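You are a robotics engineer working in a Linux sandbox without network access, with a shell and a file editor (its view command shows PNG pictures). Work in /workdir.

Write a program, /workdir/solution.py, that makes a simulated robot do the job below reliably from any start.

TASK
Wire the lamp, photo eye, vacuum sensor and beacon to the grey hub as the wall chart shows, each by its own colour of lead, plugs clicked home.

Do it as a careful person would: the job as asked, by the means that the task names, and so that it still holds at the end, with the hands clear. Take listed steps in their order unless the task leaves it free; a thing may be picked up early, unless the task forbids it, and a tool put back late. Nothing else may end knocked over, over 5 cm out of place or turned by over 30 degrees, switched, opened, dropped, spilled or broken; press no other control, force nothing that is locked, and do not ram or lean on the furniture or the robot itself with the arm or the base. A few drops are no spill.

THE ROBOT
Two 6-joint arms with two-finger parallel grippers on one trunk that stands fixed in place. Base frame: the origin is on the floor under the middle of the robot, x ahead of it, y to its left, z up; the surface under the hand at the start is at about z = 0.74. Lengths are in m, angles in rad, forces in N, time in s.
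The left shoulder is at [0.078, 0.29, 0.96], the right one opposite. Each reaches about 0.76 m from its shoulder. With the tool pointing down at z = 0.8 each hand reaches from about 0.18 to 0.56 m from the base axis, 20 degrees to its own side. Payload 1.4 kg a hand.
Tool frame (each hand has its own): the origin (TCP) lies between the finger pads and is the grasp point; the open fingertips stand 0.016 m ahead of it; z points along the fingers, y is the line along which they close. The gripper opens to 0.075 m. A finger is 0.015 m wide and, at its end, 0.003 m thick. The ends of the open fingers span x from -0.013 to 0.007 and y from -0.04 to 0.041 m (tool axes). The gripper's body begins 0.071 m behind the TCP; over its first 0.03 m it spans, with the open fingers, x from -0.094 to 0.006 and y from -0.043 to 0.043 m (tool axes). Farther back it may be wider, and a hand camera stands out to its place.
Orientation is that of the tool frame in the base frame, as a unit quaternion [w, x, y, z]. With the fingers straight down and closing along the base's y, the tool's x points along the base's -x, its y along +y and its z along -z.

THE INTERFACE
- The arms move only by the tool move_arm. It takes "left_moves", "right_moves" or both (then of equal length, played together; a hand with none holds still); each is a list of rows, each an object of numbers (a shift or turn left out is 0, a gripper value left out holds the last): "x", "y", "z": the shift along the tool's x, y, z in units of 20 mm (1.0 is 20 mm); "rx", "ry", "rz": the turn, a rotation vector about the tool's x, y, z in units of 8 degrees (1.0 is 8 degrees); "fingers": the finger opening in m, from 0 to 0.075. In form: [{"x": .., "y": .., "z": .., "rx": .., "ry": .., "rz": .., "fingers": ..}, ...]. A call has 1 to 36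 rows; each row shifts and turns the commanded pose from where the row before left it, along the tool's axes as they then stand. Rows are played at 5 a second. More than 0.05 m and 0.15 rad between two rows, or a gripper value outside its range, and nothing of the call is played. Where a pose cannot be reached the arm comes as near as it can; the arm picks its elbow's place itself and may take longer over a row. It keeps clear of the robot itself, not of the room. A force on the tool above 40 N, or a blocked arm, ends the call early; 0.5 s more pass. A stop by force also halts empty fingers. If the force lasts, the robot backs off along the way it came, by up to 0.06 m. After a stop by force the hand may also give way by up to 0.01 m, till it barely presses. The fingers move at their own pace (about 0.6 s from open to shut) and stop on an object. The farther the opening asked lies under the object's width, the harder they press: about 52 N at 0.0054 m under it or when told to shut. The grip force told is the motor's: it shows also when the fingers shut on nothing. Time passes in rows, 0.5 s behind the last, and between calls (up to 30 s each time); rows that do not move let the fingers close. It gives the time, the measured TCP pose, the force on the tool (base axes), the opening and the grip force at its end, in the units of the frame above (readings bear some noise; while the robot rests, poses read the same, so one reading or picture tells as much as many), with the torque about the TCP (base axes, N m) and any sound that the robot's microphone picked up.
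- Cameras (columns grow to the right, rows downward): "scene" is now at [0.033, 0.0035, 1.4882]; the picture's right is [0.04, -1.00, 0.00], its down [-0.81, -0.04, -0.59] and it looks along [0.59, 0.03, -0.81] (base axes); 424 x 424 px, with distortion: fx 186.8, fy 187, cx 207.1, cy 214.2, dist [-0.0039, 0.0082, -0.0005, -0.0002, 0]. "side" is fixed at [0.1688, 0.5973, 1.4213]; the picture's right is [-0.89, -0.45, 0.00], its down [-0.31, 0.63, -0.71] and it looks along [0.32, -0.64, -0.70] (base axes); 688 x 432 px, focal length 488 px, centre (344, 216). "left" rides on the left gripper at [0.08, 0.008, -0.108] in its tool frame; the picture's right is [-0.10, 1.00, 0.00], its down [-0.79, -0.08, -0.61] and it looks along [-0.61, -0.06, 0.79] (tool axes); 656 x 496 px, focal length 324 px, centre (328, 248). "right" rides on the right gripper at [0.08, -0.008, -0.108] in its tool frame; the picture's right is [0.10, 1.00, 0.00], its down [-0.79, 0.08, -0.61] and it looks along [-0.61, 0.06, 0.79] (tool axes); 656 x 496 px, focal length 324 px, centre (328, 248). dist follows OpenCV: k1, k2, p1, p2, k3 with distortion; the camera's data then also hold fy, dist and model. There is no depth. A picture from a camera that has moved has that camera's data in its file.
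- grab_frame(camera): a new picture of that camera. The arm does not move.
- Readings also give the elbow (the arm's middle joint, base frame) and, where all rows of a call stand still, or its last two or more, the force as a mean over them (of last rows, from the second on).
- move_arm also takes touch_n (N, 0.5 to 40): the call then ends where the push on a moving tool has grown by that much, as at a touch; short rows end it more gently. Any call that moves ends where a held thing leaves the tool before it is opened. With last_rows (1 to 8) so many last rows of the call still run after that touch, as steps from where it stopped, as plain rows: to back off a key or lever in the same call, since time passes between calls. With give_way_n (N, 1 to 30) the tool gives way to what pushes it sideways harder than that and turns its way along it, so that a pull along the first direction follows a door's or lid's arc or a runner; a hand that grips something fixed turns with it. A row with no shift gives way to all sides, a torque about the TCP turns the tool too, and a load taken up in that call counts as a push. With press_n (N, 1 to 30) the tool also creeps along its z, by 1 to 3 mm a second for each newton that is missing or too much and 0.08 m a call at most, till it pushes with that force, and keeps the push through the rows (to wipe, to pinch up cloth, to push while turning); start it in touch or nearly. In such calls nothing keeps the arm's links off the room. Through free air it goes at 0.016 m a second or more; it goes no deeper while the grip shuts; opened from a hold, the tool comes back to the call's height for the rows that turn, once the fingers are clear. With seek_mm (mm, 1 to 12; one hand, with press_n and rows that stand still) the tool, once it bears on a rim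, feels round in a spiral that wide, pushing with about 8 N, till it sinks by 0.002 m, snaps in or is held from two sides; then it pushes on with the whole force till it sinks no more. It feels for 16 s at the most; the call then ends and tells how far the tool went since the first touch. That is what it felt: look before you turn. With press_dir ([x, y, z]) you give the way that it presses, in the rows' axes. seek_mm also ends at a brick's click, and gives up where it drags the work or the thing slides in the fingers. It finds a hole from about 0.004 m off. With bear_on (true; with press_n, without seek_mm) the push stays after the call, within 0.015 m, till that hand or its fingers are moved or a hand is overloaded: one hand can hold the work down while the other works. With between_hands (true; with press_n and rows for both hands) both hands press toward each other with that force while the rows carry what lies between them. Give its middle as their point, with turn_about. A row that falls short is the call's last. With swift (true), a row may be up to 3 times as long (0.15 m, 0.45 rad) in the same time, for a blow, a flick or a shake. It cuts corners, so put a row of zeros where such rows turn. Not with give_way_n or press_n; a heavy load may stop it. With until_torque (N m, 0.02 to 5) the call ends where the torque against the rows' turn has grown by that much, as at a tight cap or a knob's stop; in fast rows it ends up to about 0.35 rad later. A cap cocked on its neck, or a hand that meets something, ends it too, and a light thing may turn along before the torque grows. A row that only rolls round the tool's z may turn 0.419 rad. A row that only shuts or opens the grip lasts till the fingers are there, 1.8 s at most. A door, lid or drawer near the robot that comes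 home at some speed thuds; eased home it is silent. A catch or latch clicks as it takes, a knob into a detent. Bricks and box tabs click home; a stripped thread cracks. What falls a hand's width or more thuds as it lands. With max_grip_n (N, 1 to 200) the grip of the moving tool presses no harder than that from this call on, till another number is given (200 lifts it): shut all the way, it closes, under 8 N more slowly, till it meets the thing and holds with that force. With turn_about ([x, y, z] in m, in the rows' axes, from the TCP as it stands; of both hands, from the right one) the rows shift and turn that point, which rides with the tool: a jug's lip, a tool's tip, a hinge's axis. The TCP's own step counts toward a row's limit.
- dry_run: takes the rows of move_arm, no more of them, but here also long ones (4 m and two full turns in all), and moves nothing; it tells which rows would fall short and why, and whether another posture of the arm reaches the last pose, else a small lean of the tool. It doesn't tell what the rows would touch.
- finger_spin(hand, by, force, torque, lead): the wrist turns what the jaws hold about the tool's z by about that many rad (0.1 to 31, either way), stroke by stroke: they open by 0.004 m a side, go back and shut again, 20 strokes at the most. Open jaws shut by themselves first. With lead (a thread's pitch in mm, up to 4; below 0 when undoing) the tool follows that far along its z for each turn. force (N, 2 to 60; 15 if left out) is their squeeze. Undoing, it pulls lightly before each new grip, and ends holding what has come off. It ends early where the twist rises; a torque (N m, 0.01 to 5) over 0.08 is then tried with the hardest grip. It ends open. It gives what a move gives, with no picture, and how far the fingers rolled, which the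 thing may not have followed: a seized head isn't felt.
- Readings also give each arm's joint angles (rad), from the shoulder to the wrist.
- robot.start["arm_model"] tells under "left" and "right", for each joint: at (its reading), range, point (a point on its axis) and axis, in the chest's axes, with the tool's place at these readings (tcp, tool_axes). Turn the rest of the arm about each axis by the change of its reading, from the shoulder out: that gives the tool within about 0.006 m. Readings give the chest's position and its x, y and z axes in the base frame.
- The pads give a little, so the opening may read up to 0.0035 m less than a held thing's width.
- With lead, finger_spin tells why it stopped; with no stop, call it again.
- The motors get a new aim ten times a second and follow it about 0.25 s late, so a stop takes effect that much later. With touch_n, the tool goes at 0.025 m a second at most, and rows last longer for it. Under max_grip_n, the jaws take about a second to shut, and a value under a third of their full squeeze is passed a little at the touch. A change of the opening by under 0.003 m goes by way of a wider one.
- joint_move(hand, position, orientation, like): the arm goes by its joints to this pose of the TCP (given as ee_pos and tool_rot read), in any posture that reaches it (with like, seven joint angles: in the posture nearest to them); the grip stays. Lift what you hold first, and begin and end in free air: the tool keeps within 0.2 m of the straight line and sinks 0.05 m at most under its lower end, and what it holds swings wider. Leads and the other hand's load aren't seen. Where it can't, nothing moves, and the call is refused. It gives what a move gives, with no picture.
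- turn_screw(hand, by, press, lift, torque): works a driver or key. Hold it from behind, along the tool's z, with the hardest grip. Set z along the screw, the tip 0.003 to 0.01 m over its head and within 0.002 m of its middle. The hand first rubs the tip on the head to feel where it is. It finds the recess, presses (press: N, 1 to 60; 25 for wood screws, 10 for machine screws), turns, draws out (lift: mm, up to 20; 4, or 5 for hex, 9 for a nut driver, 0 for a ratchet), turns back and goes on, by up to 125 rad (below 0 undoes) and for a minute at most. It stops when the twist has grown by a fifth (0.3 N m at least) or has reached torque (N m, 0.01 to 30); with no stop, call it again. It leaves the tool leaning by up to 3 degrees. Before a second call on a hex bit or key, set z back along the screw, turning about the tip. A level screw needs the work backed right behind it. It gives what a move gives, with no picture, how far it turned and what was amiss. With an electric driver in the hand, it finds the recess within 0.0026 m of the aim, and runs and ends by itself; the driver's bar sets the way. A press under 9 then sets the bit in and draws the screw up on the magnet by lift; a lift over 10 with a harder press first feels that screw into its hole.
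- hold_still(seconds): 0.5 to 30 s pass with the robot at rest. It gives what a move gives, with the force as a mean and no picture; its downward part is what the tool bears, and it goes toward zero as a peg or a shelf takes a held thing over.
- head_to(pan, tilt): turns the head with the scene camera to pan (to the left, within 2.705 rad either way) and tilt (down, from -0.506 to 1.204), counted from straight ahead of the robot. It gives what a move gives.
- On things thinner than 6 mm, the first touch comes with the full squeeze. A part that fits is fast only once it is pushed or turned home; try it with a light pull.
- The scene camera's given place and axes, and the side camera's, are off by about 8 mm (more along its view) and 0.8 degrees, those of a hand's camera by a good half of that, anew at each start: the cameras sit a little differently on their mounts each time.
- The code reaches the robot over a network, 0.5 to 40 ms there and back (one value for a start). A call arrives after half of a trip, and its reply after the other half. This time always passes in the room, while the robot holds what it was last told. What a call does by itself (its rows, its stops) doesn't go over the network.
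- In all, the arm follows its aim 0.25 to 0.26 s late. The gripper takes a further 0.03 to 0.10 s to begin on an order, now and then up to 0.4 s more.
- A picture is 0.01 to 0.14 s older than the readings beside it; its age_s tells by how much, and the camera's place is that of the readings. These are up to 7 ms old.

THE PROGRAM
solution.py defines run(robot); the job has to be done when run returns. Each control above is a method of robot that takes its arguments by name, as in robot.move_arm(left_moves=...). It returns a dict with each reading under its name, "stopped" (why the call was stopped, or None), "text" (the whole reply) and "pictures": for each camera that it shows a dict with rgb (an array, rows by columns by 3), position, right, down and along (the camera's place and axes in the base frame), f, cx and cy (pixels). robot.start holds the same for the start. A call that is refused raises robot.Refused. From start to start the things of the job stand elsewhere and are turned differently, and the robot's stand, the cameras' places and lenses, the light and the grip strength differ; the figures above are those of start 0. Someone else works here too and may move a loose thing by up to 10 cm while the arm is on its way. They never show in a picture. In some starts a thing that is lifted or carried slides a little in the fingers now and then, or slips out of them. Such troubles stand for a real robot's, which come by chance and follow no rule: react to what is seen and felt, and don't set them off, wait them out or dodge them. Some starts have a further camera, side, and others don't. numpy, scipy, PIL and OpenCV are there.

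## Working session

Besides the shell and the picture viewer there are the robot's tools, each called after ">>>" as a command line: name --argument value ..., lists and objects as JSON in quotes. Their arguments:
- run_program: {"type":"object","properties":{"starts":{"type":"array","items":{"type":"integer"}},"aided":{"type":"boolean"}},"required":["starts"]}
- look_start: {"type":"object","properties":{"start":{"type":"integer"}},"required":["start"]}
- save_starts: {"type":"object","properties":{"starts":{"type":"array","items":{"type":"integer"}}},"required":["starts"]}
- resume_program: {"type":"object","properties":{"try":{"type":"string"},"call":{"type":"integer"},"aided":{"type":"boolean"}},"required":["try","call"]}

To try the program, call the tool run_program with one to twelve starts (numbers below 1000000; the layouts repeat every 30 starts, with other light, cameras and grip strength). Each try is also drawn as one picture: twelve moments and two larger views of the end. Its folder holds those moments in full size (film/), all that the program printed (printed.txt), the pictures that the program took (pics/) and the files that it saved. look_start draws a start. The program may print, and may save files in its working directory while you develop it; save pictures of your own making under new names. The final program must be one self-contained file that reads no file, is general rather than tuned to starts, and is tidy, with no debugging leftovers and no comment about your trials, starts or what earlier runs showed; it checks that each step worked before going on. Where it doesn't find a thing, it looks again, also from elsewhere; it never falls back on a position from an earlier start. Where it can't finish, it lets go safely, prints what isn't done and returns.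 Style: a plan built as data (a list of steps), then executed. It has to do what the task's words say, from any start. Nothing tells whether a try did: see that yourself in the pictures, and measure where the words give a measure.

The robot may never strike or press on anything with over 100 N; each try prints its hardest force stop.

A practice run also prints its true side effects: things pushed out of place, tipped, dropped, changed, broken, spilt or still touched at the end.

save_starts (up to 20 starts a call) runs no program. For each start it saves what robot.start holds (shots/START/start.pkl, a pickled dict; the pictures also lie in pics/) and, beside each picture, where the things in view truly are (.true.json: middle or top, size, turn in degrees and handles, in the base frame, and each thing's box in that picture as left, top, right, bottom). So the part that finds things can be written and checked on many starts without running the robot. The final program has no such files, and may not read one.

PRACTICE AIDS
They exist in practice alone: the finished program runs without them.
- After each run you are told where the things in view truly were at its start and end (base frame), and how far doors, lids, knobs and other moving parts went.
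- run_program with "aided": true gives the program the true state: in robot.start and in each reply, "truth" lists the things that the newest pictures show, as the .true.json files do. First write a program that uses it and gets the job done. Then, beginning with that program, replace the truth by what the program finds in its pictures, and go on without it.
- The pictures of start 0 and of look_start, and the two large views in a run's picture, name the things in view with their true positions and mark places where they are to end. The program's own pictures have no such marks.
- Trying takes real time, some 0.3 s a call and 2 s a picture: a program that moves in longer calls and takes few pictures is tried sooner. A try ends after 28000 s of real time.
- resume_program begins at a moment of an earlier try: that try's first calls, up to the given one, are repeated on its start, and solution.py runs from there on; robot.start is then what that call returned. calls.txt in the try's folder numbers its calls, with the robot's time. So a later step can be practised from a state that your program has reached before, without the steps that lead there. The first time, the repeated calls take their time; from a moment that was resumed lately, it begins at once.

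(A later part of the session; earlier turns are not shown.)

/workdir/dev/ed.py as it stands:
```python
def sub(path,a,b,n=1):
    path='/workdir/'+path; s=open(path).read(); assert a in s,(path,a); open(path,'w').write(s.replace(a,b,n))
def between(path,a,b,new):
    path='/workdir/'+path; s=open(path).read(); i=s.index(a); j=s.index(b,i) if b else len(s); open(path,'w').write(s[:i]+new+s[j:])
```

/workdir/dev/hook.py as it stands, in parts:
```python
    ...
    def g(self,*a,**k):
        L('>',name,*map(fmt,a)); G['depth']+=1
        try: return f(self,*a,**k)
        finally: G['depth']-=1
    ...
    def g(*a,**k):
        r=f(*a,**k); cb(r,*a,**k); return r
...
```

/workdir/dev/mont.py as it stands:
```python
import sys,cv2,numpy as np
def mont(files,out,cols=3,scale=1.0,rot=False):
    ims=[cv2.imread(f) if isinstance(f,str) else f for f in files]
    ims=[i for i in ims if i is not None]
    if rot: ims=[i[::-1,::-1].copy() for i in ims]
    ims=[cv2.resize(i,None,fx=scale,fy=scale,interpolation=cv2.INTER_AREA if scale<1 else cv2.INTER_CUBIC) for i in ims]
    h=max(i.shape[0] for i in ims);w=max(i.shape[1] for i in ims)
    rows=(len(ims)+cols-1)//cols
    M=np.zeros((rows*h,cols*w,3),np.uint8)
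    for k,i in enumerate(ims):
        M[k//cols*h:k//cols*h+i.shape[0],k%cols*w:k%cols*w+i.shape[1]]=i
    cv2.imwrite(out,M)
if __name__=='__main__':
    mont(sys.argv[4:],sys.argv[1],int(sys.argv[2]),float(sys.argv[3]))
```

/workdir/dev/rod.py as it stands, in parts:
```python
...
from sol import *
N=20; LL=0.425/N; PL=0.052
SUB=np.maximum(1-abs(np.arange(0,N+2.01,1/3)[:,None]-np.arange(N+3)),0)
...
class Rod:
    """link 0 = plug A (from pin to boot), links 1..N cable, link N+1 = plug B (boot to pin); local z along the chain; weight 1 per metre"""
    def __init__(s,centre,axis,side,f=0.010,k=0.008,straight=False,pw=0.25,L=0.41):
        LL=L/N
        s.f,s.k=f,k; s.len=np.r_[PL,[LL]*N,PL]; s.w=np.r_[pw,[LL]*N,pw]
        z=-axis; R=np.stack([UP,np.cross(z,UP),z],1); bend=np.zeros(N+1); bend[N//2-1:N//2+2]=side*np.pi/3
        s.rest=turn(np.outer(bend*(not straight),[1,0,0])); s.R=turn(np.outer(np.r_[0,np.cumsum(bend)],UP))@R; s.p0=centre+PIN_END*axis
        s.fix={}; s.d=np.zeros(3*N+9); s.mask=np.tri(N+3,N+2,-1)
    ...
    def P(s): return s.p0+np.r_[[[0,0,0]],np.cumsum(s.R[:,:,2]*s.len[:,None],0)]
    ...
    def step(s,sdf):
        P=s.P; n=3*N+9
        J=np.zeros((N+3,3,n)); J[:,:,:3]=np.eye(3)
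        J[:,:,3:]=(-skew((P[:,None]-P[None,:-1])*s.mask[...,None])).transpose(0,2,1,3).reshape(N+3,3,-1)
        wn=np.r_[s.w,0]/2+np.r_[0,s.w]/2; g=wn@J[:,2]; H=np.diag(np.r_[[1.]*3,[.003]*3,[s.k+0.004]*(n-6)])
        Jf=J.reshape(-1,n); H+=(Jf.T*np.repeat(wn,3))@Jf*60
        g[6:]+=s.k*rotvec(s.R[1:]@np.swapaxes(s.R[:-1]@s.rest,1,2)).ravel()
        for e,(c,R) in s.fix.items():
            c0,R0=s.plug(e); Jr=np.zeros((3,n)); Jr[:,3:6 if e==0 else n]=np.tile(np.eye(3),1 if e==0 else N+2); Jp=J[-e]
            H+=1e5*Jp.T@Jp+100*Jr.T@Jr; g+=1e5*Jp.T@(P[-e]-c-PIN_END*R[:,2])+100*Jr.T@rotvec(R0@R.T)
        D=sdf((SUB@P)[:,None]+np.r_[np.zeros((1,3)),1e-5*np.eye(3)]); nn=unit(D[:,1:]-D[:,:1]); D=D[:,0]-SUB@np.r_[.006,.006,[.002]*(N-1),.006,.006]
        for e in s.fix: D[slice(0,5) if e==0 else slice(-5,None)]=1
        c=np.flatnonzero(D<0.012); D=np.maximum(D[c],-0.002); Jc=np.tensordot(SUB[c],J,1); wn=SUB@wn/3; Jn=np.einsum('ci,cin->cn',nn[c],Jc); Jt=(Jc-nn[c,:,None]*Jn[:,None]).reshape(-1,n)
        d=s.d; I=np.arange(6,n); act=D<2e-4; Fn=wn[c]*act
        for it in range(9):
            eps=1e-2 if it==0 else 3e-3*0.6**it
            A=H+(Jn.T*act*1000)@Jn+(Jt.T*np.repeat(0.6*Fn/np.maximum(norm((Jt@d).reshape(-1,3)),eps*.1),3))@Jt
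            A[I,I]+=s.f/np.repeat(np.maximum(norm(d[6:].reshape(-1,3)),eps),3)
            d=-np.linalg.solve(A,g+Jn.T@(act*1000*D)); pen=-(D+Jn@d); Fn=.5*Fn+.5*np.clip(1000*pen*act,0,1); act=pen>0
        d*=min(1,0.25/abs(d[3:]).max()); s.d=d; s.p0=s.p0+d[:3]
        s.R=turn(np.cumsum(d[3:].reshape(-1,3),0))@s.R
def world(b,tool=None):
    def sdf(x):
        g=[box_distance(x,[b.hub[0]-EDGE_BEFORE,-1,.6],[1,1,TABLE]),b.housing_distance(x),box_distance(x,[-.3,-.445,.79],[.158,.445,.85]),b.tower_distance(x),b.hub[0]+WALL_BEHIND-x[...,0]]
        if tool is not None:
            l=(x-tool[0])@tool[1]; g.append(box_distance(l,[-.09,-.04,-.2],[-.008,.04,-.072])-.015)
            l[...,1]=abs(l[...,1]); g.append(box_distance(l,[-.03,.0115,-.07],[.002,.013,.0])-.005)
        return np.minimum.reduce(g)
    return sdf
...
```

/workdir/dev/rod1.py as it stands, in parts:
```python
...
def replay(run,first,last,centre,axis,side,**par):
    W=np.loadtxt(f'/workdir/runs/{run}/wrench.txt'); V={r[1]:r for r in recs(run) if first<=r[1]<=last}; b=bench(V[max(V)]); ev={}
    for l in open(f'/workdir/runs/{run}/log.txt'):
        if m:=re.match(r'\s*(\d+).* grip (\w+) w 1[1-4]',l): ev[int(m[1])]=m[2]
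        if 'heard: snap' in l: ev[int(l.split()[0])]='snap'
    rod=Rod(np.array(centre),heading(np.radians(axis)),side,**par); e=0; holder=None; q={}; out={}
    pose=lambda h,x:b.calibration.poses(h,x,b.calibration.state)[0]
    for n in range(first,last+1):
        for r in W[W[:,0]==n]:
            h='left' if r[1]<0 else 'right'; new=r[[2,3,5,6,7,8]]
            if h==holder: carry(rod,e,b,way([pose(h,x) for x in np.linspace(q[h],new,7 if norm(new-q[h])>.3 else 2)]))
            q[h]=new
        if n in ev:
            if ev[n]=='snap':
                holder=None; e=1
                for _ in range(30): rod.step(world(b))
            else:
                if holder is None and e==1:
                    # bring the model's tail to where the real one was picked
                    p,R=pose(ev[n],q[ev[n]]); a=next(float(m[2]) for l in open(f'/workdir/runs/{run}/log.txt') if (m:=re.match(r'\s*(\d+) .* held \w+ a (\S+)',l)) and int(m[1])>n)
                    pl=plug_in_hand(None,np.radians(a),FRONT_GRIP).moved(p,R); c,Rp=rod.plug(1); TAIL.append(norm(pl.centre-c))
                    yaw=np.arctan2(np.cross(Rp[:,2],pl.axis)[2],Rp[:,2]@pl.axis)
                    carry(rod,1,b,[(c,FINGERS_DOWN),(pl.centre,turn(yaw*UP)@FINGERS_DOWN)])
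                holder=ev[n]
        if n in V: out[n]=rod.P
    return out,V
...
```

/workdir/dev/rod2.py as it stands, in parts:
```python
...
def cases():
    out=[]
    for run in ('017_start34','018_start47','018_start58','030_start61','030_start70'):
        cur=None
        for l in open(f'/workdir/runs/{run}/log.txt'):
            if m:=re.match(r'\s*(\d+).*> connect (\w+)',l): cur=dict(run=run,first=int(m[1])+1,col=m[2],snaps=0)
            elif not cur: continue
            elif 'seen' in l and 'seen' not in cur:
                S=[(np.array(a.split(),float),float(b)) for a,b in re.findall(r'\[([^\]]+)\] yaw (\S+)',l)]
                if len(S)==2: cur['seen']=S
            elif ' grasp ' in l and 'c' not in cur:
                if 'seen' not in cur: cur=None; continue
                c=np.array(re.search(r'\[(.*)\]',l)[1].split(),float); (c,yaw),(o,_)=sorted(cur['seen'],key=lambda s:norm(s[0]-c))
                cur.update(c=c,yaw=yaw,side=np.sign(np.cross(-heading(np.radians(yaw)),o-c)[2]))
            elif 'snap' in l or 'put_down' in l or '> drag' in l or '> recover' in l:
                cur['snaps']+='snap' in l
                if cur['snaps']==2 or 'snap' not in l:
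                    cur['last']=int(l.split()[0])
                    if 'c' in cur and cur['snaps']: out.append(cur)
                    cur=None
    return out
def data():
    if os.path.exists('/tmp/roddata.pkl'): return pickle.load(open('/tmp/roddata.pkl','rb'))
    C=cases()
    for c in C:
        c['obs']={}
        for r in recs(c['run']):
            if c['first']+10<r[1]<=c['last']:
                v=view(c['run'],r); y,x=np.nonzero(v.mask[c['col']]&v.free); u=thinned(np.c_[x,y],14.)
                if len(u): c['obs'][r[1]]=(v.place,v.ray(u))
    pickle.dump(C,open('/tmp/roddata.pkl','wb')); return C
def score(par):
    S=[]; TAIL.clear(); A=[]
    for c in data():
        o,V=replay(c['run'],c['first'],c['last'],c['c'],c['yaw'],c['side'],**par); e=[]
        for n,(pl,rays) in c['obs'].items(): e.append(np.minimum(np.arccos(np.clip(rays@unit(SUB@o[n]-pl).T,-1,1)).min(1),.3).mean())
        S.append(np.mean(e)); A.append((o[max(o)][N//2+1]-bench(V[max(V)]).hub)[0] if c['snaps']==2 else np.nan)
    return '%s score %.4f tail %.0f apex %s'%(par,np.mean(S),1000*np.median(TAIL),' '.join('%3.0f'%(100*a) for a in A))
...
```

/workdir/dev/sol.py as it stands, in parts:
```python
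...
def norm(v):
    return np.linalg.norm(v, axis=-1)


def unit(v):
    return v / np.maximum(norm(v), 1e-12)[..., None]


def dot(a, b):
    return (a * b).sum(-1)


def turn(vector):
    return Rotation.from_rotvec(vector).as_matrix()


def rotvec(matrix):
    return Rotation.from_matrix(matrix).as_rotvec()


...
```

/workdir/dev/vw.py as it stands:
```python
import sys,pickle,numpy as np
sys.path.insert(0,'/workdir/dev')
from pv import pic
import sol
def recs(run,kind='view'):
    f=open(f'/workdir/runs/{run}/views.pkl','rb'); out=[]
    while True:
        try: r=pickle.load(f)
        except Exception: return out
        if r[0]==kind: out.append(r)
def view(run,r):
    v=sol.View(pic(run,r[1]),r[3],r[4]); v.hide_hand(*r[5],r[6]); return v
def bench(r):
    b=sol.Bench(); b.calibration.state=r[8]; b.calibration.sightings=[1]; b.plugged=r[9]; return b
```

```bash
cd /workdir/dev; cat > e.py <<'E'
from ed import *
sub('dev/rod.py','pw=0.25,L=0.41):','pw=0.25,L=0.41,y=9,tw=1,mu=.6):\n        s.y,s.tw,s.mu=y,tw,mu')
sub('dev/rod.py','PL=0.052','PL=0.048')
sub('dev/rod.py','0.6*Fn','s.mu*Fn')
sub('dev/rod.py','''        g[6:]+=s.k*rotvec(s.R[1:]@np.swapaxes(s.R[:-1]@s.rest,1,2)).ravel()
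''','''        th=rotvec(s.R[1:]@np.swapaxes(s.R[:-1]@s.rest,1,2))
        if norm(th).max()>s.y:
            th*=np.minimum(1,s.y/(norm(th)+1e-9))[:,None]; s.rest=np.swapaxes(s.R[:-1],1,2)@turn(-th)@s.R[1:]
        t=unit(s.R[1:,:,2]+s.R[:-1,:,2]); g[6:]+=s.k*(th+(s.tw-1)*t*dot(t,th)[:,None]).ravel()
        H[6:,6:]+=np.einsum('ab,ai,aj->aibj',np.eye(N+1),t,t).reshape(n-6,n-6)*s.k*(s.tw-1)
''')
sub('dev/rod1.py',"        if 'heard: snap' in l: ev[int(l.split()[0])]='snap'","        if 'heard: snap' in l: ev[int(l.split()[0])]='snap'\n        if '> let_go' in l: ev.setdefault(int(l.split()[0]),'free')")
sub('dev/rod1.py',"            if ev[n]=='snap':","            if ev[n]=='free':\n                if holder:\n                    holder=None; rod.fix.pop(e,0)\n                    for _ in range(10): rod.step(world(b))\n            elif ev[n]=='snap':")
sub('dev/rod2.py',"elif 'snap' in l or 'put_down' in l or '> drag' in l or '> recover' in l:","elif 'snap' in l or '> drag' in l:")
sub('dev/rod2.py',"cur['last']=int(l.split()[0])","cur['last']=int(l.split()[0])+10*('snap' in l)")
between('dev/rod2.py',"            if c['first']+10<r[1]","    pickle.dump(C","""            if c['first']+10<r[1]<=c['last']:
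                for t in r[7] or []:
                    if t['name']==c['col']+' lead': c['obs'][r[1]]=np.r_[t['centre'],t['top_z']]-[{'34':.004,'47':.006,'58':.011}[c['run'][-2:]],{'34':-.004,'47':-.004,'58':.022}[c['run'][-2:]],0,0]
""")
between('dev/rod2.py',"        for n,(pl,rays)","; A.append","""        for n,t in c['obs'].items(): P=o[n][1:-1]; e.append(min(norm(P.mean(0)-t[:3]),.05)+min(abs(P[:,2].max()+.002-t[3]),.03))
        S+=e""")
E
python3 e.py; rm /tmp/roddata.pkl; time python3 rod2.py "[dict(f=f,k=k) for f in (.002,.006,.015) for k in (.004,.012,.03)]+[dict(f=.0003,k=k,y=m/k) for k in (.03,.08,.25) for m in (.007,.014,.028)]"
```

```text
[('34', 'green', 2), ('34', 'red', 2), ('34', 'yellow', 2), ('34', 'blue', 2), ('47', 'red', 1), ('47', 'green', 1), ('47', 'yellow', 2), ('47', 'blue', 2), ('58', 'red', 2), ('58', 'yellow', 2), ('58', 'blue', 2), ('58', 'green', 2), ('61', 'red', 2), ('61', 'yellow', 2), ('61', 'blue', 2), ('61', 'green', 2), ('70', 'red', 2), ('70', 'yellow', 2), ('70', 'blue', 2)]
{'f': 0.002, 'k': 0.004} score 0.0606 tail 46 apex   3   3   5   9 nan nan   4   7   4   4  -1  -2   3   3   8   3   0  -1   6
{'f': 0.002, 'k': 0.012} score 0.0528 tail 45 apex   7   3  -1   5 nan nan   3   5  -6   0   5  -9   3   2   4  -8   6  -3  -2
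{'f': 0.002, 'k': 0.03} score 0.0414 tail 29 apex -12  -1 -16 -13 nan nan -15   5  -9 -15  11  -6  -4 -12   6  -5   0 -17 -12
{'f': 0.006, 'k': 0.004} score 0.0594 tail 46 apex   3  -1   6   8 nan nan   5   6  -1   6  -1   1   5   6   6   2  -0   1   3
{'f': 0.006, 'k': 0.012} score 0.0538 tail 42 apex   5  -7  -4   6 nan nan  -1   4  -8   4  -0  -6   3   4   4  -8   1   1  -1
{'f': 0.006, 'k': 0.03} score 0.0395 tail 39 apex  11 -10 -15  -3 nan nan -13  -5  -4 -13  11  -8  -5  -9  -2  -4   9 -17 -12
{'f': 0.015, 'k': 0.004} score 0.0577 tail 42 apex   3  -4   8  12 nan nan   3   5   2   7  -7   2   5   5   9  -5   3   3   6
{'f': 0.015, 'k': 0.012} score 0.0528 tail 38 apex   3 -10   4   6 nan nan   4   4  -8   5  -5   1   0   8   5  -5   2   3  -5
{'f': 0.015, 'k': 0.03} score 0.0451 tail 37 apex  -7 -11 -14  -0 nan nan  -6   3  -8  -8  -8  -4  -5  -7  -1  -4  11 -15 -11
{'f': 0.0003, 'k': 0.03, 'y': 0.23333333333333334} score 0.0628 tail 45 apex   4   6   3  15 nan nan   3   7   5   5   3   2   5   8   7   2   2   7   1
{'f': 0.0003, 'k': 0.03, 'y': 0.4666666666666667} score 0.0590 tail 41 apex   4   2   5  10 nan nan   6   6   5   9   2   3   6  12   4   6   7   5   5
{'f': 0.0003, 'k': 0.03, 'y': 0.9333333333333333} score 0.0468 tail 38 apex -12 -10 -17 -15 nan nan -16  -7 -10 -15 -13   7  -4 -17  14  -9  10 -15  -0
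{'f': 0.0003, 'k': 0.08, 'y': 0.0875} score 0.0609 tail 45 apex   3   5   9  14 nan nan   4   6   7   5  -0   4   6  10  10   3   6   6   5
{'f': 0.0003, 'k': 0.08, 'y': 0.175} score 0.0579 tail 41 apex   3  -8   7  13 nan nan   5   3   5   8 -10   3   7  13   9   1   3   1   4
{'f': 0.0003, 'k': 0.08, 'y': 0.35} score 0.0514 tail 30 apex -11 -11 -17  10 nan nan -16   5  -8 -12  -0   3 -13 -14   5 -10  10 -13   4
{'f': 0.0003, 'k': 0.25, 'y': 0.028} score 0.0596 tail 50 apex   3   4   6  14 nan nan   8   7   2   8   0   6   7  11  14   1   6   7   4
{'f': 0.0003, 'k': 0.25, 'y': 0.056} score 0.0572 tail 46 apex   4  -3   7  14 nan nan   6   3   2   8  -8   5   7  10  15  -5   5   7   5
{'f': 0.0003, 'k': 0.25, 'y': 0.112} score 0.0539 tail 39 apex -10  -7   1  11 nan nan  12   2  -1  10 -11   5  -5  10  16 -10   6   8   5
real	2m26.335s
user	4m29.335s
sys	0m0.191s
```

```bash
cd /workdir && wc -l src/*.py && cat src/a_core.py src/d_arm.py
```

```text
  198 src/a_core.py
  361 src/b_vision.py
  215 src/c_world.py
  283 src/d_arm.py
  237 src/e_job.py
  547 src/f_job.py
 1841 total
"""Wire the lamp, photo eye, vacuum sensor and beacon to the hub as the wall chart shows.

The plugs lie flat and the sockets face up. So one hand picks a plug up by its front end,
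the other takes it from behind and pushes it into its socket until it clicks.
"""
import itertools
import re
from contextlib import suppress
from dataclasses import dataclass, field

import cv2
import numpy as np
from scipy import ndimage
from scipy.spatial.transform import Rotation

UP = np.array([0.0, 0.0, 1.0])
TABLE = 0.74
COLOURS = ("red", "yellow", "green", "blue")

# A plug is measured along its axis from the middle of its coloured body toward the pin.
BODY_RADIUS, BODY_HALF, PIN_END, PIN_LENGTH = 0.0069, 0.0112, 0.0288, 0.008
SEATED, PLUG_TOP = PIN_END - PIN_LENGTH, 0.048 * UP
RING_RADIUS = 0.0085


class Setback(Exception):
    """A step did not work out and may be tried again."""


class OutOfReach(Setback):
    """The arm has gone only as far as it can."""


# ---------------------------------------------------------------- geometry

def norm(v):
    return np.linalg.norm(v, axis=-1)


def unit(v):
    return v / np.maximum(norm(v), 1e-12)[..., None]


def dot(a, b):
    return (a * b).sum(-1)


def turn(vector):
    return Rotation.from_rotvec(vector).as_matrix()


def rotvec(matrix):
    return Rotation.from_matrix(matrix).as_rotvec()


def apply(R, v):
    return (R @ np.asarray(v)[..., None])[..., 0]


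def heading(angle):
    return np.stack([np.cos(angle), np.sin(angle), 0 * angle], -1)


def grid(*axes):
    return [a.ravel() for a in np.meshgrid(*axes, indexing="ij")]


def thinned(points, spacing):
    return points[np.unique(np.round(points[:, :2] / spacing), axis=0, return_index=True)[1]]


def segment_distance(points, a, b):
    along = np.clip(dot(points - a, b - a) / dot(b - a, b - a), 0, 1)
    return norm(points - a - along[..., None] * (b - a))


def box_distance(points, low, high):
    out = np.maximum(np.subtract(low, points), points - high)
    return norm(np.maximum(out, 0)) + np.minimum(out.max(-1), 0)


# ---------------------------------------------------------------- kinematics

SIDE = {"left": -1, "right": 1}
JOINT_LOW = np.array([-2.583, -1.536, 0.30, -1.536, 0.035, -2.059])
JOINT_HIGH = np.array([3.019, 2.059, 3.054, 1.536, 3.107, 2.059])
UPPER_ARM, FOREARM, WRIST_LINK = 0.264, 0.2523, 0.0739
ELBOW_ZERO, WRIST_ZERO = 1.811, 0.2404
WRIST = np.array([-0.0443, 0.0, -0.1664])
PAD = np.array([-0.0005, 0.0, 0.0105])
OPEN = 0.075
FINGERS_DOWN = np.diag([-1.0, 1.0, -1.0])


def arm_base(hand):
    return np.array([0.06, -0.3 * SIDE[hand], 0.96])


def inverse(hand, p, R):
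    """Joint angles for tool poses."""
    side = SIDE[hand]
    wrist = p + R @ WRIST - arm_base(hand)
    azimuth = np.arctan2(wrist[..., 1], wrist[..., 0])
    out, x, z = heading(azimuth), R[..., 0], R[..., 2]
    pitch = np.arctan2(-z[..., 2], dot(z, out))
    swing = np.arcsin(np.clip(dot(z, np.cross(UP, out)), -1, 1))
    r = dot(wrist, out) - 0.02 - WRIST_LINK * np.cos(pitch)
    h = wrist[..., 2] + WRIST_LINK * np.sin(pitch)
    d, rise = np.hypot(r, h), np.arctan2(h, r)
    upper, lower = (np.arccos(np.clip((a * a + d * d - b * b) / (2 * a * d), -1, 1))
                    for a, b in ((UPPER_ARM, FOREARM), (FOREARM, UPPER_ARM)))
    shoulder = np.pi / 2 - rise - upper
    level = -out * np.sin(pitch)[..., None] - UP * np.cos(pitch)[..., None]
    roll = np.arctan2(dot(np.cross(level, x), z), dot(level, x))
    return np.stack([side * azimuth, shoulder, lower - rise - shoulder + ELBOW_ZERO,
                     pitch - lower + rise - WRIST_ZERO, np.pi / 2 - side * swing, side * roll], -1)


def chain(hand, q):
    """Tool position and axes, and a point on each joint's axis with that axis."""
    side = SIDE[hand]
    out = heading(side * q[..., 0])
    across = np.cross(UP, out)
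    _, q2, q3, q4, q5, q6 = np.moveaxis(q[..., None], -2, 0)

    def ray(dip):
        return out * np.cos(dip) - UP * np.sin(dip)

    slope = q2 + q3 - ELBOW_ZERO
    pitch, swing, roll = slope + q4 + WRIST_ZERO, side * (np.pi / 2 - q5), side * q6
    base = arm_base(hand) + 0 * out
    shoulder = base + 0.02 * out
    elbow = shoulder + UPPER_ARM * ray(q2 - np.pi / 2)
    cuff = elbow + FOREARM * ray(slope)
    wrist = cuff + WRIST_LINK * ray(pitch)
    z = ray(pitch) * np.cos(swing) + across * np.sin(swing)
    level = ray(pitch + np.pi / 2)
    x = level * np.cos(roll) + np.cross(z, level) * np.sin(roll)
    R = np.stack([x, np.cross(z, x), z], -1)
    points = np.stack([base, shoulder, elbow, cuff, wrist, wrist], -2)
    axes = np.stack([side * UP + 0 * out, across, across, across, side * level, side * z], -2)
    return wrist - R @ WRIST, R, points, axes


def forward(hand, q):
    return chain(hand, q)[:2]


def joint_margin(q):
    return np.minimum(q - JOINT_LOW, JOINT_HIGH - q).min(-1)


def gravity_torque(hand, q):
    p, R, points, axes = chain(hand, q)
    _, shoulder, elbow, cuff, wrist, _ = np.moveaxis(points, -2, 0)
    masses = (((shoulder + elbow) / 2, 1.0, 1), (elbow, 0.4, 1), ((elbow + cuff) / 2, 0.7, 2),
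              (cuff, 0.3, 2), (wrist, 0.4, 3), (p + R @ [-0.035, 0, -0.1], 0.9, 5))
    return sum(dot(np.cross(place[..., None, :] - points, -9.81 * mass * UP), axes) * (np.arange(6) <= link)
               for place, mass, link in masses)


# Balls (x, y, z, radius in the tool frame) that fill one finger and the rest of the hand.
FINGER_BALLS = np.array([
    [2, 1.3, 13, 3.5], [-4, 1.3, 13, 3.5], [2, 2, 6, 4], [-9, 2, 6, 4], [1, 3, -3, 5], [-16, 3, -2, 5],
    [-1, 4, -14, 7], [-23, 4, -12, 7], [-3, 8, -30, 10], [-20, 8, -30, 10], [-34, 6, -26, 8],
    [-6, 11, -50, 14], [-28, 11, -50, 14], [-48, 9, -42, 11], [-68, 11, -54, 12]]) / 1000
HAND_BALLS = np.array(
    [[x, y, -86, 21] for x in (-78, -44, -10) for y in (-28, 0, 28)]
    + [[-44, 0, -125, 36], [15, 0, -128, 14], [40, 0, -128, 14], [62, 0, -128, 14], [88, 0, -118, 28]]) / 1000
ARM_RADII = [0.06, 0.05, 0.045, 0.045, 0.045, 0.045, 0.04, 0.04]
BALL_RADII = np.r_[FINGER_BALLS[:, 3], FINGER_BALLS[:, 3], HAND_BALLS[:, 3], ARM_RADII]


def hand_balls(width):
    finger = FINGER_BALLS[:, :3] + [0, width / 2, 0]
    return np.vstack([finger, finger * [1, -1, 1], HAND_BALLS[:, :3]])


def arm_balls(hand, q, width):
    p, R, points, axes = chain(hand, q)
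    elbow, cuff, wrist = np.moveaxis(points[..., 2:5, :], -2, 0)
    links = [elbow + (cuff - elbow) * t for t in np.linspace(0, 1, 6)]
    links += [wrist, wrist - 0.045 * SIDE[hand] * axes[..., 4, :]]
    return np.concatenate([p[..., None, :] + hand_balls(width) @ np.swapaxes(R, -1, -2), np.stack(links, -2)], -2)


def gaps_between(mine, theirs):
    """The gap between each ball of one arm and the other arm."""
    squares = dot(mine, mine)[..., None] + dot(theirs, theirs)[..., None, :] - 2 * mine @ np.swapaxes(theirs, -1, -2)
    return (np.sqrt(abs(squares)) - BALL_RADII).min(-1) - BALL_RADII


def grasp_axes(axis, closing, angle):
    """Tool axes that close along `closing`, with `axis` turned by `angle` from z toward x."""
    angle = np.asarray(angle)[..., None]
    third = np.cross(closing, axis)
    z = axis * np.cos(angle) - third * np.sin(angle)
    return np.stack([np.cross(closing, z), closing + 0 * z, z], -1)


# ---------------------------------------------------------------- the arms

STIFFNESS = np.array([75.0, 75.0, 75.0, 20.0, 20.0, 8.0])
FRICTION = np.array([0.002, 0.008, 0.004, 0.002, 0.002, 0.003])
ROW_SHIFT, ROW_TURN, MOST_ROWS = 0.02, np.radians(8), 36
GRIP_RANGE = (0.0105, 0.015)
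CLEAR_SIGHT = unit(np.array([-0.33, 0.0, 0.944]))


class Arm:
    """One arm. Poses and joint angles are true ones unless they are called readings or aims."""

    def __init__(self, robot, hand, bench):
        self.robot, self.hand, self.bench = robot, hand, bench
        self.calibration = bench.calibration
        self.reply = robot.start
        self.aim = self.reading()
        self.wound = np.zeros(6)
        self.other = None
        self.held = self.gripped = None
        self.setbacks, self.dice = 0, np.random.default_rng(0)

    def reading(self):
        w, x, y, z = self.reply[f"{self.hand}_tool_rot"]
        return np.array(self.reply[f"{self.hand}_ee_pos"]), Rotation.from_quat([x, y, z, w]).as_matrix()

    @property
    def width(self):
        return self.reply[f"{self.hand}_width"]

    @property
    def force(self):
        return np.array(self.reply.get(f"{self.hand}_mean force", self.reply[f"{self.hand}_force"]))

    @property
    def lag(self):
        return norm(self.aim[0] - self.reading()[0])

    @property
    def pose(self):
        return self.calibration.poses(self.hand, inverse(self.hand, *self.reading()), self.calibration.state)[0]

    @property
    def joints(self):
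        return self.joints_for(*self.pose)

    def joints_for(self, p, R):
        return inverse(self.hand, p - R @ self.calibration.tool_shift(self.hand), R)

    def aim_for(self, q):
        return forward(self.hand, q - self.calibration.joint_error(self.hand, q))

    def margin(self, q):
        offsets = self.calibration.state[Calibration.PART[self.hand]][:6]
        return np.minimum(joint_margin(q), joint_margin(q - offsets))

    def effort(self, q):
        """A cost for postures: the way there, joints near their limits, a straight elbow, and variety after setbacks."""
        margin = self.margin(q)
        cost = 0.15 * norm(q - self.joints) + 3 * np.maximum(0.25 - margin, 0) + 3 * np.maximum(0.9 - q[..., 2], 0)
        return np.where(margin > 0.07, cost + 0.3 * min(self.setbacks, 4) * self.dice.random(cost.shape), np.inf)

    def room(self, q, width, travelling=False):
        """The gap between each ball of the arm and what stands round it."""
        return self.bench.distance(arm_balls(self.hand, q, width), travelling) - BALL_RADII

    def travel_gap(self, q, width):
        mine, theirs = arm_balls(self.hand, q, width), arm_balls(self.other.hand, self.other.joints, self.other.width)
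        return np.minimum(self.bench.distance(mine, True) - BALL_RADII, gaps_between(mine, theirs)).min(-1)

    def listen(self, reply):
        for line in reply["text"].splitlines():
            self.bench.heard |= {sound for sound in ("snap", "pop") if line.startswith("heard") and sound in line}
        return reply

    def play(self, aims, width=None, rest=0):
        """Send the tool through these aims, one to a row."""
        aims = [self.aim, *aims]
        aims += aims[-1:] * rest
        for first in range(0, len(aims) - 1, MOST_ROWS):
            p, R = map(np.array, zip(*aims[first:first + MOST_ROWS + 1]))
            back = np.swapaxes(R[:-1], 1, 2)
            steps = np.c_[apply(back, np.diff(p, axis=0)) / ROW_SHIFT, rotvec(back @ R[1:]) / ROW_TURN].round(9)
            rows = [dict(zip(("x", "y", "z", "rx", "ry", "rz"), step)) for step in steps.tolist()]
            if width is not None:
                rows[0]["fingers"] = float(width)
            try:
                self.reply = self.other.reply = self.listen(self.robot.move_arm(**{f"{self.hand}_moves": rows}))
            except self.robot.Refused as refusal:
                raise Setback(str(refusal)) from refusal
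            if self.reply["stopped"]:
                self.aim = self.reading()
                raise Setback(self.reply["stopped"])
            if short := re.search(r"row (\d+):.*?short by ([\d.]+) m", self.reply["text"]):
                row = int(short[1])
                self.aim = p[row] - float(short[2]) * unit(p[row] - p[row - 1]), R[row]
                raise OutOfReach(f"the {self.hand} arm cannot go on")
            self.aim = p[-1], R[-1]
            for step in np.diff(inverse(self.hand, p, R), axis=0):
                self.wound = np.clip(self.wound + step, -FRICTION, FRICTION)

    def follow(self, path, step, width=None, rest=0):
        """Play a dense path of aims in rows no longer than `step`."""
        p, R = path
        turns = norm(rotvec(np.swapaxes(R[:-1], 1, 2) @ R[1:]))
        length = np.cumsum(np.maximum(norm(np.diff(p, axis=0)) / step, turns / 0.12))
        marks = np.linspace(0, length[-1], int(length[-1]) + 2)[1:-1]
        self.play([(p[i], R[i]) for i in [*np.searchsorted(length, marks) + 1, -1]], width, rest)

    def aim_at(self, p, R, step=0.012, width=None, rest=0):
        share = np.linspace(0, 1, 300)[:, None]
        before, axes = self.aim
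        self.follow((before + share * (p - before), axes @ turn(share * rotvec(axes.T @ R))), step, width, rest)

    def slide(self, p, R, step=0.012, width=None, rest=0):
        """Move the tool in a straight line."""
        self.aim_at(*self.aim_for(self.joints_for(p, R)), step, width, rest)

    def shift(self, offset, step=0.012, rest=0):
        self.aim_at(self.aim[0] + offset, self.aim[1], step, rest=rest)

    def draw(self, poses, most_lag):
        """Slide through these poses until the hand is held back sideways, and tell how many it has got to."""
        for count, pose in enumerate(poses):
            self.slide(*pose)
            if norm((self.aim[0] - self.reading()[0]) * [1, 1, 0.5]) > most_lag:
                return count
        return len(poses)

    def settle(self, p, R, tolerance, way, slack, steps=6):
        """Lead the aim on until the soft joints have brought the tool to this pose, within `slack` along the way."""
        wanted, axes = self.aim_for(self.joints_for(p, R))
        force = self.force
        for _ in range(steps):
            at, turned = self.reading()
            miss, twist = wanted - at, rotvec(axes @ turned.T)
            miss -= way * (miss @ way if abs(miss @ way) < slack else np.copysign(slack / 2, miss @ way))
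            if norm(miss) < tolerance and norm(twist) < 0.025:
                return
            step = inverse(self.hand, at + miss, turn(0.8 * twist) @ turned) - inverse(self.hand, at, turned)
            unwinding = np.where(abs(step) > 0.002, np.copysign(FRICTION, step) - self.wound, 0)
            gain = 1.0 if norm(miss) > 0.006 else 0.85
            self.aim_at(*forward(self.hand, inverse(self.hand, *self.aim) + gain * step + unwinding), 0.008)
            if self.lag > 0.025 or norm(self.force - force) > 18:
                self.aim_at(*self.reading())
                raise Setback(f"the {self.hand} hand is held back")

    def route(self, goal, width):
        """A path of joint angles that keeps clear: straight for the tool or the joints, bent aside if need be."""
        start = self.joints
        need = min(0.02, self.travel_gap(np.array([start, goal]), width).min() - 0.003)

        def path(straight, bend, count):
            share = np.linspace(0, 1, count)[:, None]
            p, R = forward(self.hand, start + share * (goal - start))
            p = p + straight * (p[0] + share * (p[-1] - p[0]) - p)
            return inverse(self.hand, p + np.minimum(1, 2 * np.sin(np.pi * share)) * bend, R)

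        lowest = (arm_balls(self.hand, path(1, 0, 6)[1:-1], width)[..., 2] - BALL_RADII).min()
        lift = np.clip(OVER_LEADS - lowest, 0, min(0.06, 0.15 * norm(goal - start)))
        bends = np.transpose(grid([0, 0.05, -0.05, 0.11], [0, 0.08, -0.08], sorted({0, lift, 0.03, 0.07, 0.13})))
        least_margin = min(0.05, self.margin(np.array([start, goal])).min() - 0.01)
        for bend, straight in itertools.product(bends[np.argsort(norm(bends - lift * UP))], (1, 0.5, 0)):
            q = path(straight, bend, 40)
            if self.margin(q).min() > least_margin and self.travel_gap(q, width).min() > need:
                return path(straight, bend, 900)
        raise Setback(f"no clear way for the {self.hand} arm")

    def travel(self, goal, width=None, rest=1):
        p, R = self.aim_for(self.route(goal, max(self.width, width or 0)))
        fade = np.linspace(1, 0, len(p))[:, None]
        path = p + fade * (self.aim[0] - p[0]), turn(fade * rotvec(self.aim[1] @ R[0].T)) @ R
        self.follow(path, 0.025 if self.held else 0.038, width, rest)
        if self.lag > 0.025:
            self.follow((path[0][::-1], path[1][::-1]), 0.025, rest=2)
            if self.lag > 0.02 and norm(self.force) < 6:
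                self.aim = self.reading()
            raise Setback(f"the {self.hand} hand is held back")

    def grip(self, width):
        self.play([], width, rest=3)

    def take(self, plug):
        """Close on a plug that is at this pose, and tell whether the fingers hold just that."""
        local = plug.seen_from(*self.pose)
        self.grip(0)
        if GRIP_RANGE[0] < self.width < GRIP_RANGE[1]:
            self.held = self.gripped = Plug(plug.colour, local.centre * [1, 0, 1], unit(local.axis * [1, 0, 1]))
        return self.held is not None

    def check_held(self, view):
        """Measure how the plug sits between the fingers: about as it was gripped, unless it has clearly slid."""
        if self.width < GRIP_RANGE[0]:
            raise Setback("the plug has left the fingers")
        p, R = view.tool
        slide, sink, tip = grid(np.arange(-9, 10) * 0.0015, np.arange(-4, 5) * 0.0015, np.arange(-8, 9) * 0.08)
        tipped = turn(np.outer(tip, [0, 1, 0]))
        axes = tipped @ self.gripped.axis
        centres = PAD + tipped @ (self.gripped.centre - PAD) + slide[:, None] * axes + sink[:, None] * np.cross(axes, [0, 1, 0])
        scores = plug_scores(view, self.held.colour, p + centres @ R.T, axes @ R.T, 0.0011)
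        scores -= 5 * abs(slide) + 15 * abs(sink) + 0.3 * abs(tip)
        near, far = (Plug(self.held.colour, centres[k], axes[k]).moved(p, R)
                     for k in (np.argmax(scores - (tip != 0) - (abs(slide) > 0.005)), scores.argmax()))
        plug, share = fit_plug(view, near, self.gripped.moved(p, R), R, [0.0015, 0.0003, 0.0015], [0.02, 0.006, 0.02])
        if share < 0.85:
            slid, better = fit_plug(view, far, far, R, [0.0015, 0.0003, 0.0015], [0.08, 0.006, 0.08])
            if better > max(share + 0.15, 0.7 if share < 0.5 else 0.88):
                plug, share, self.gripped = slid, better, slid.seen_from(p, R)
        if share > 0.5:
            self.held = plug.seen_from(p, R)

    def park(self, lift=0):
        place = np.array([0.28 + lift / 2, -0.35 * SIDE[self.hand], 0.98 + lift])
        goal = inverse(self.hand, place, turn([0, -6 * lift, 0]) @ FINGERS_DOWN)
        if norm(goal - self.joints) > 0.2:
            self.travel(goal, rest=0)

    def exert(self, force, point):
        """Aim so that the joints' springs push with this force at a point of the held plug."""
        q = inverse(self.hand, *self.reading())
        p, R, points, axes = chain(self.hand, q)
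        torque = np.cross(axes, p + R @ point - points) @ force
        with suppress(OutOfReach):
            self.aim_at(*forward(self.hand, np.clip(q + torque / STIFFNESS, JOINT_LOW, JOINT_HIGH)), 0.007, rest=2)

    def picture(self):
        return self.listen(self.robot.grab_frame(camera=self.hand))["pictures"][self.hand]

    def look(self, learn=False):
        """Take a picture; with `learn`, the rings in it first improve the calibration."""
        picture, calibration = self.picture(), self.calibration
        place, axes = nominal_mount(self.hand)
        R = picture_axes(picture) @ axes.T
        q = inverse(self.hand, picture["position"] - R @ place, R)
        tool, camera = calibration.poses(self.hand, q, calibration.state)
        view = View(picture, *camera)
        view.hide_hand(*tool, self.width)

        def add(rings):
            calibration.add(self.hand, q, view.focal, rings)
            view.tool, (view.place, view.axes) = calibration.poses(self.hand, q, calibration.state)

        if learn and self.sighting_count() < 5:
            if not (rings := calibration.match(self.hand, q, view)):
                return view
            add(rings)
            calibration.sightings.pop()
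        if learn:
            found = [find_ring(view, socket, 0.008) for socket in calibration.sockets.values()]
            if rings := {k: view.project(ring) - view.middle for k, ring in enumerate(found) if ring is not None}:
                add(rings)
        return view

    def sighting_count(self):
        return sum(sighting[0] == self.hand for sighting in self.calibration.sightings)

    def viewpoints(self, target, distances, leans):
        """Postures in the clear from which the camera sees the target, and how far each leans."""
        distance, lean, toward, roll = grid(distances, leans, np.arange(8) * np.pi / 4, np.arange(12) * np.pi / 6)
        level = turn([0, np.arcsin(-CLEAR_SIGHT[0]), 0]) @ FINGERS_DOWN
        R = turn(heading(toward) * lean[:, None]) @ turn(roll[:, None] * UP) @ level
        p = target - distance[:, None] * (R @ CLEAR_SIGHT) - R @ nominal_mount(self.hand)[0]
        q = self.joints_for(p, R)
        good = np.flatnonzero((self.margin(q) > 0.12) & ((lean > 0) | (toward == 0)))
        good = good[self.travel_gap(q[good], OPEN) > (0.025 if self.sighting_count() > 3 else 0.045)]
        if not len(good):
            raise Setback(f"the {self.hand} camera cannot get a view")
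        return q[good], lean[good]

    def best_viewpoint(self, target, distance, like=None):
        """The cost and the posture for looking down on a place, if wanted with tool axes like the given ones."""
        q, lean = self.viewpoints(target, [distance, distance + 0.04], [0, 0.2, 0.4, 0.65])
        cost = self.effort(q) + 2 * lean + 2 * lean ** 2
        if like is not None:
            cost += 1.2 * norm(rotvec(like.T @ forward(self.hand, q)[1]))
        return cost.min(), q[cost.argmin()]

    def look_at(self, target, distance, like=None):
        self.other.park()
        self.travel(self.best_viewpoint(target, distance, like)[1], OPEN)
        return self.look(learn=True)
```

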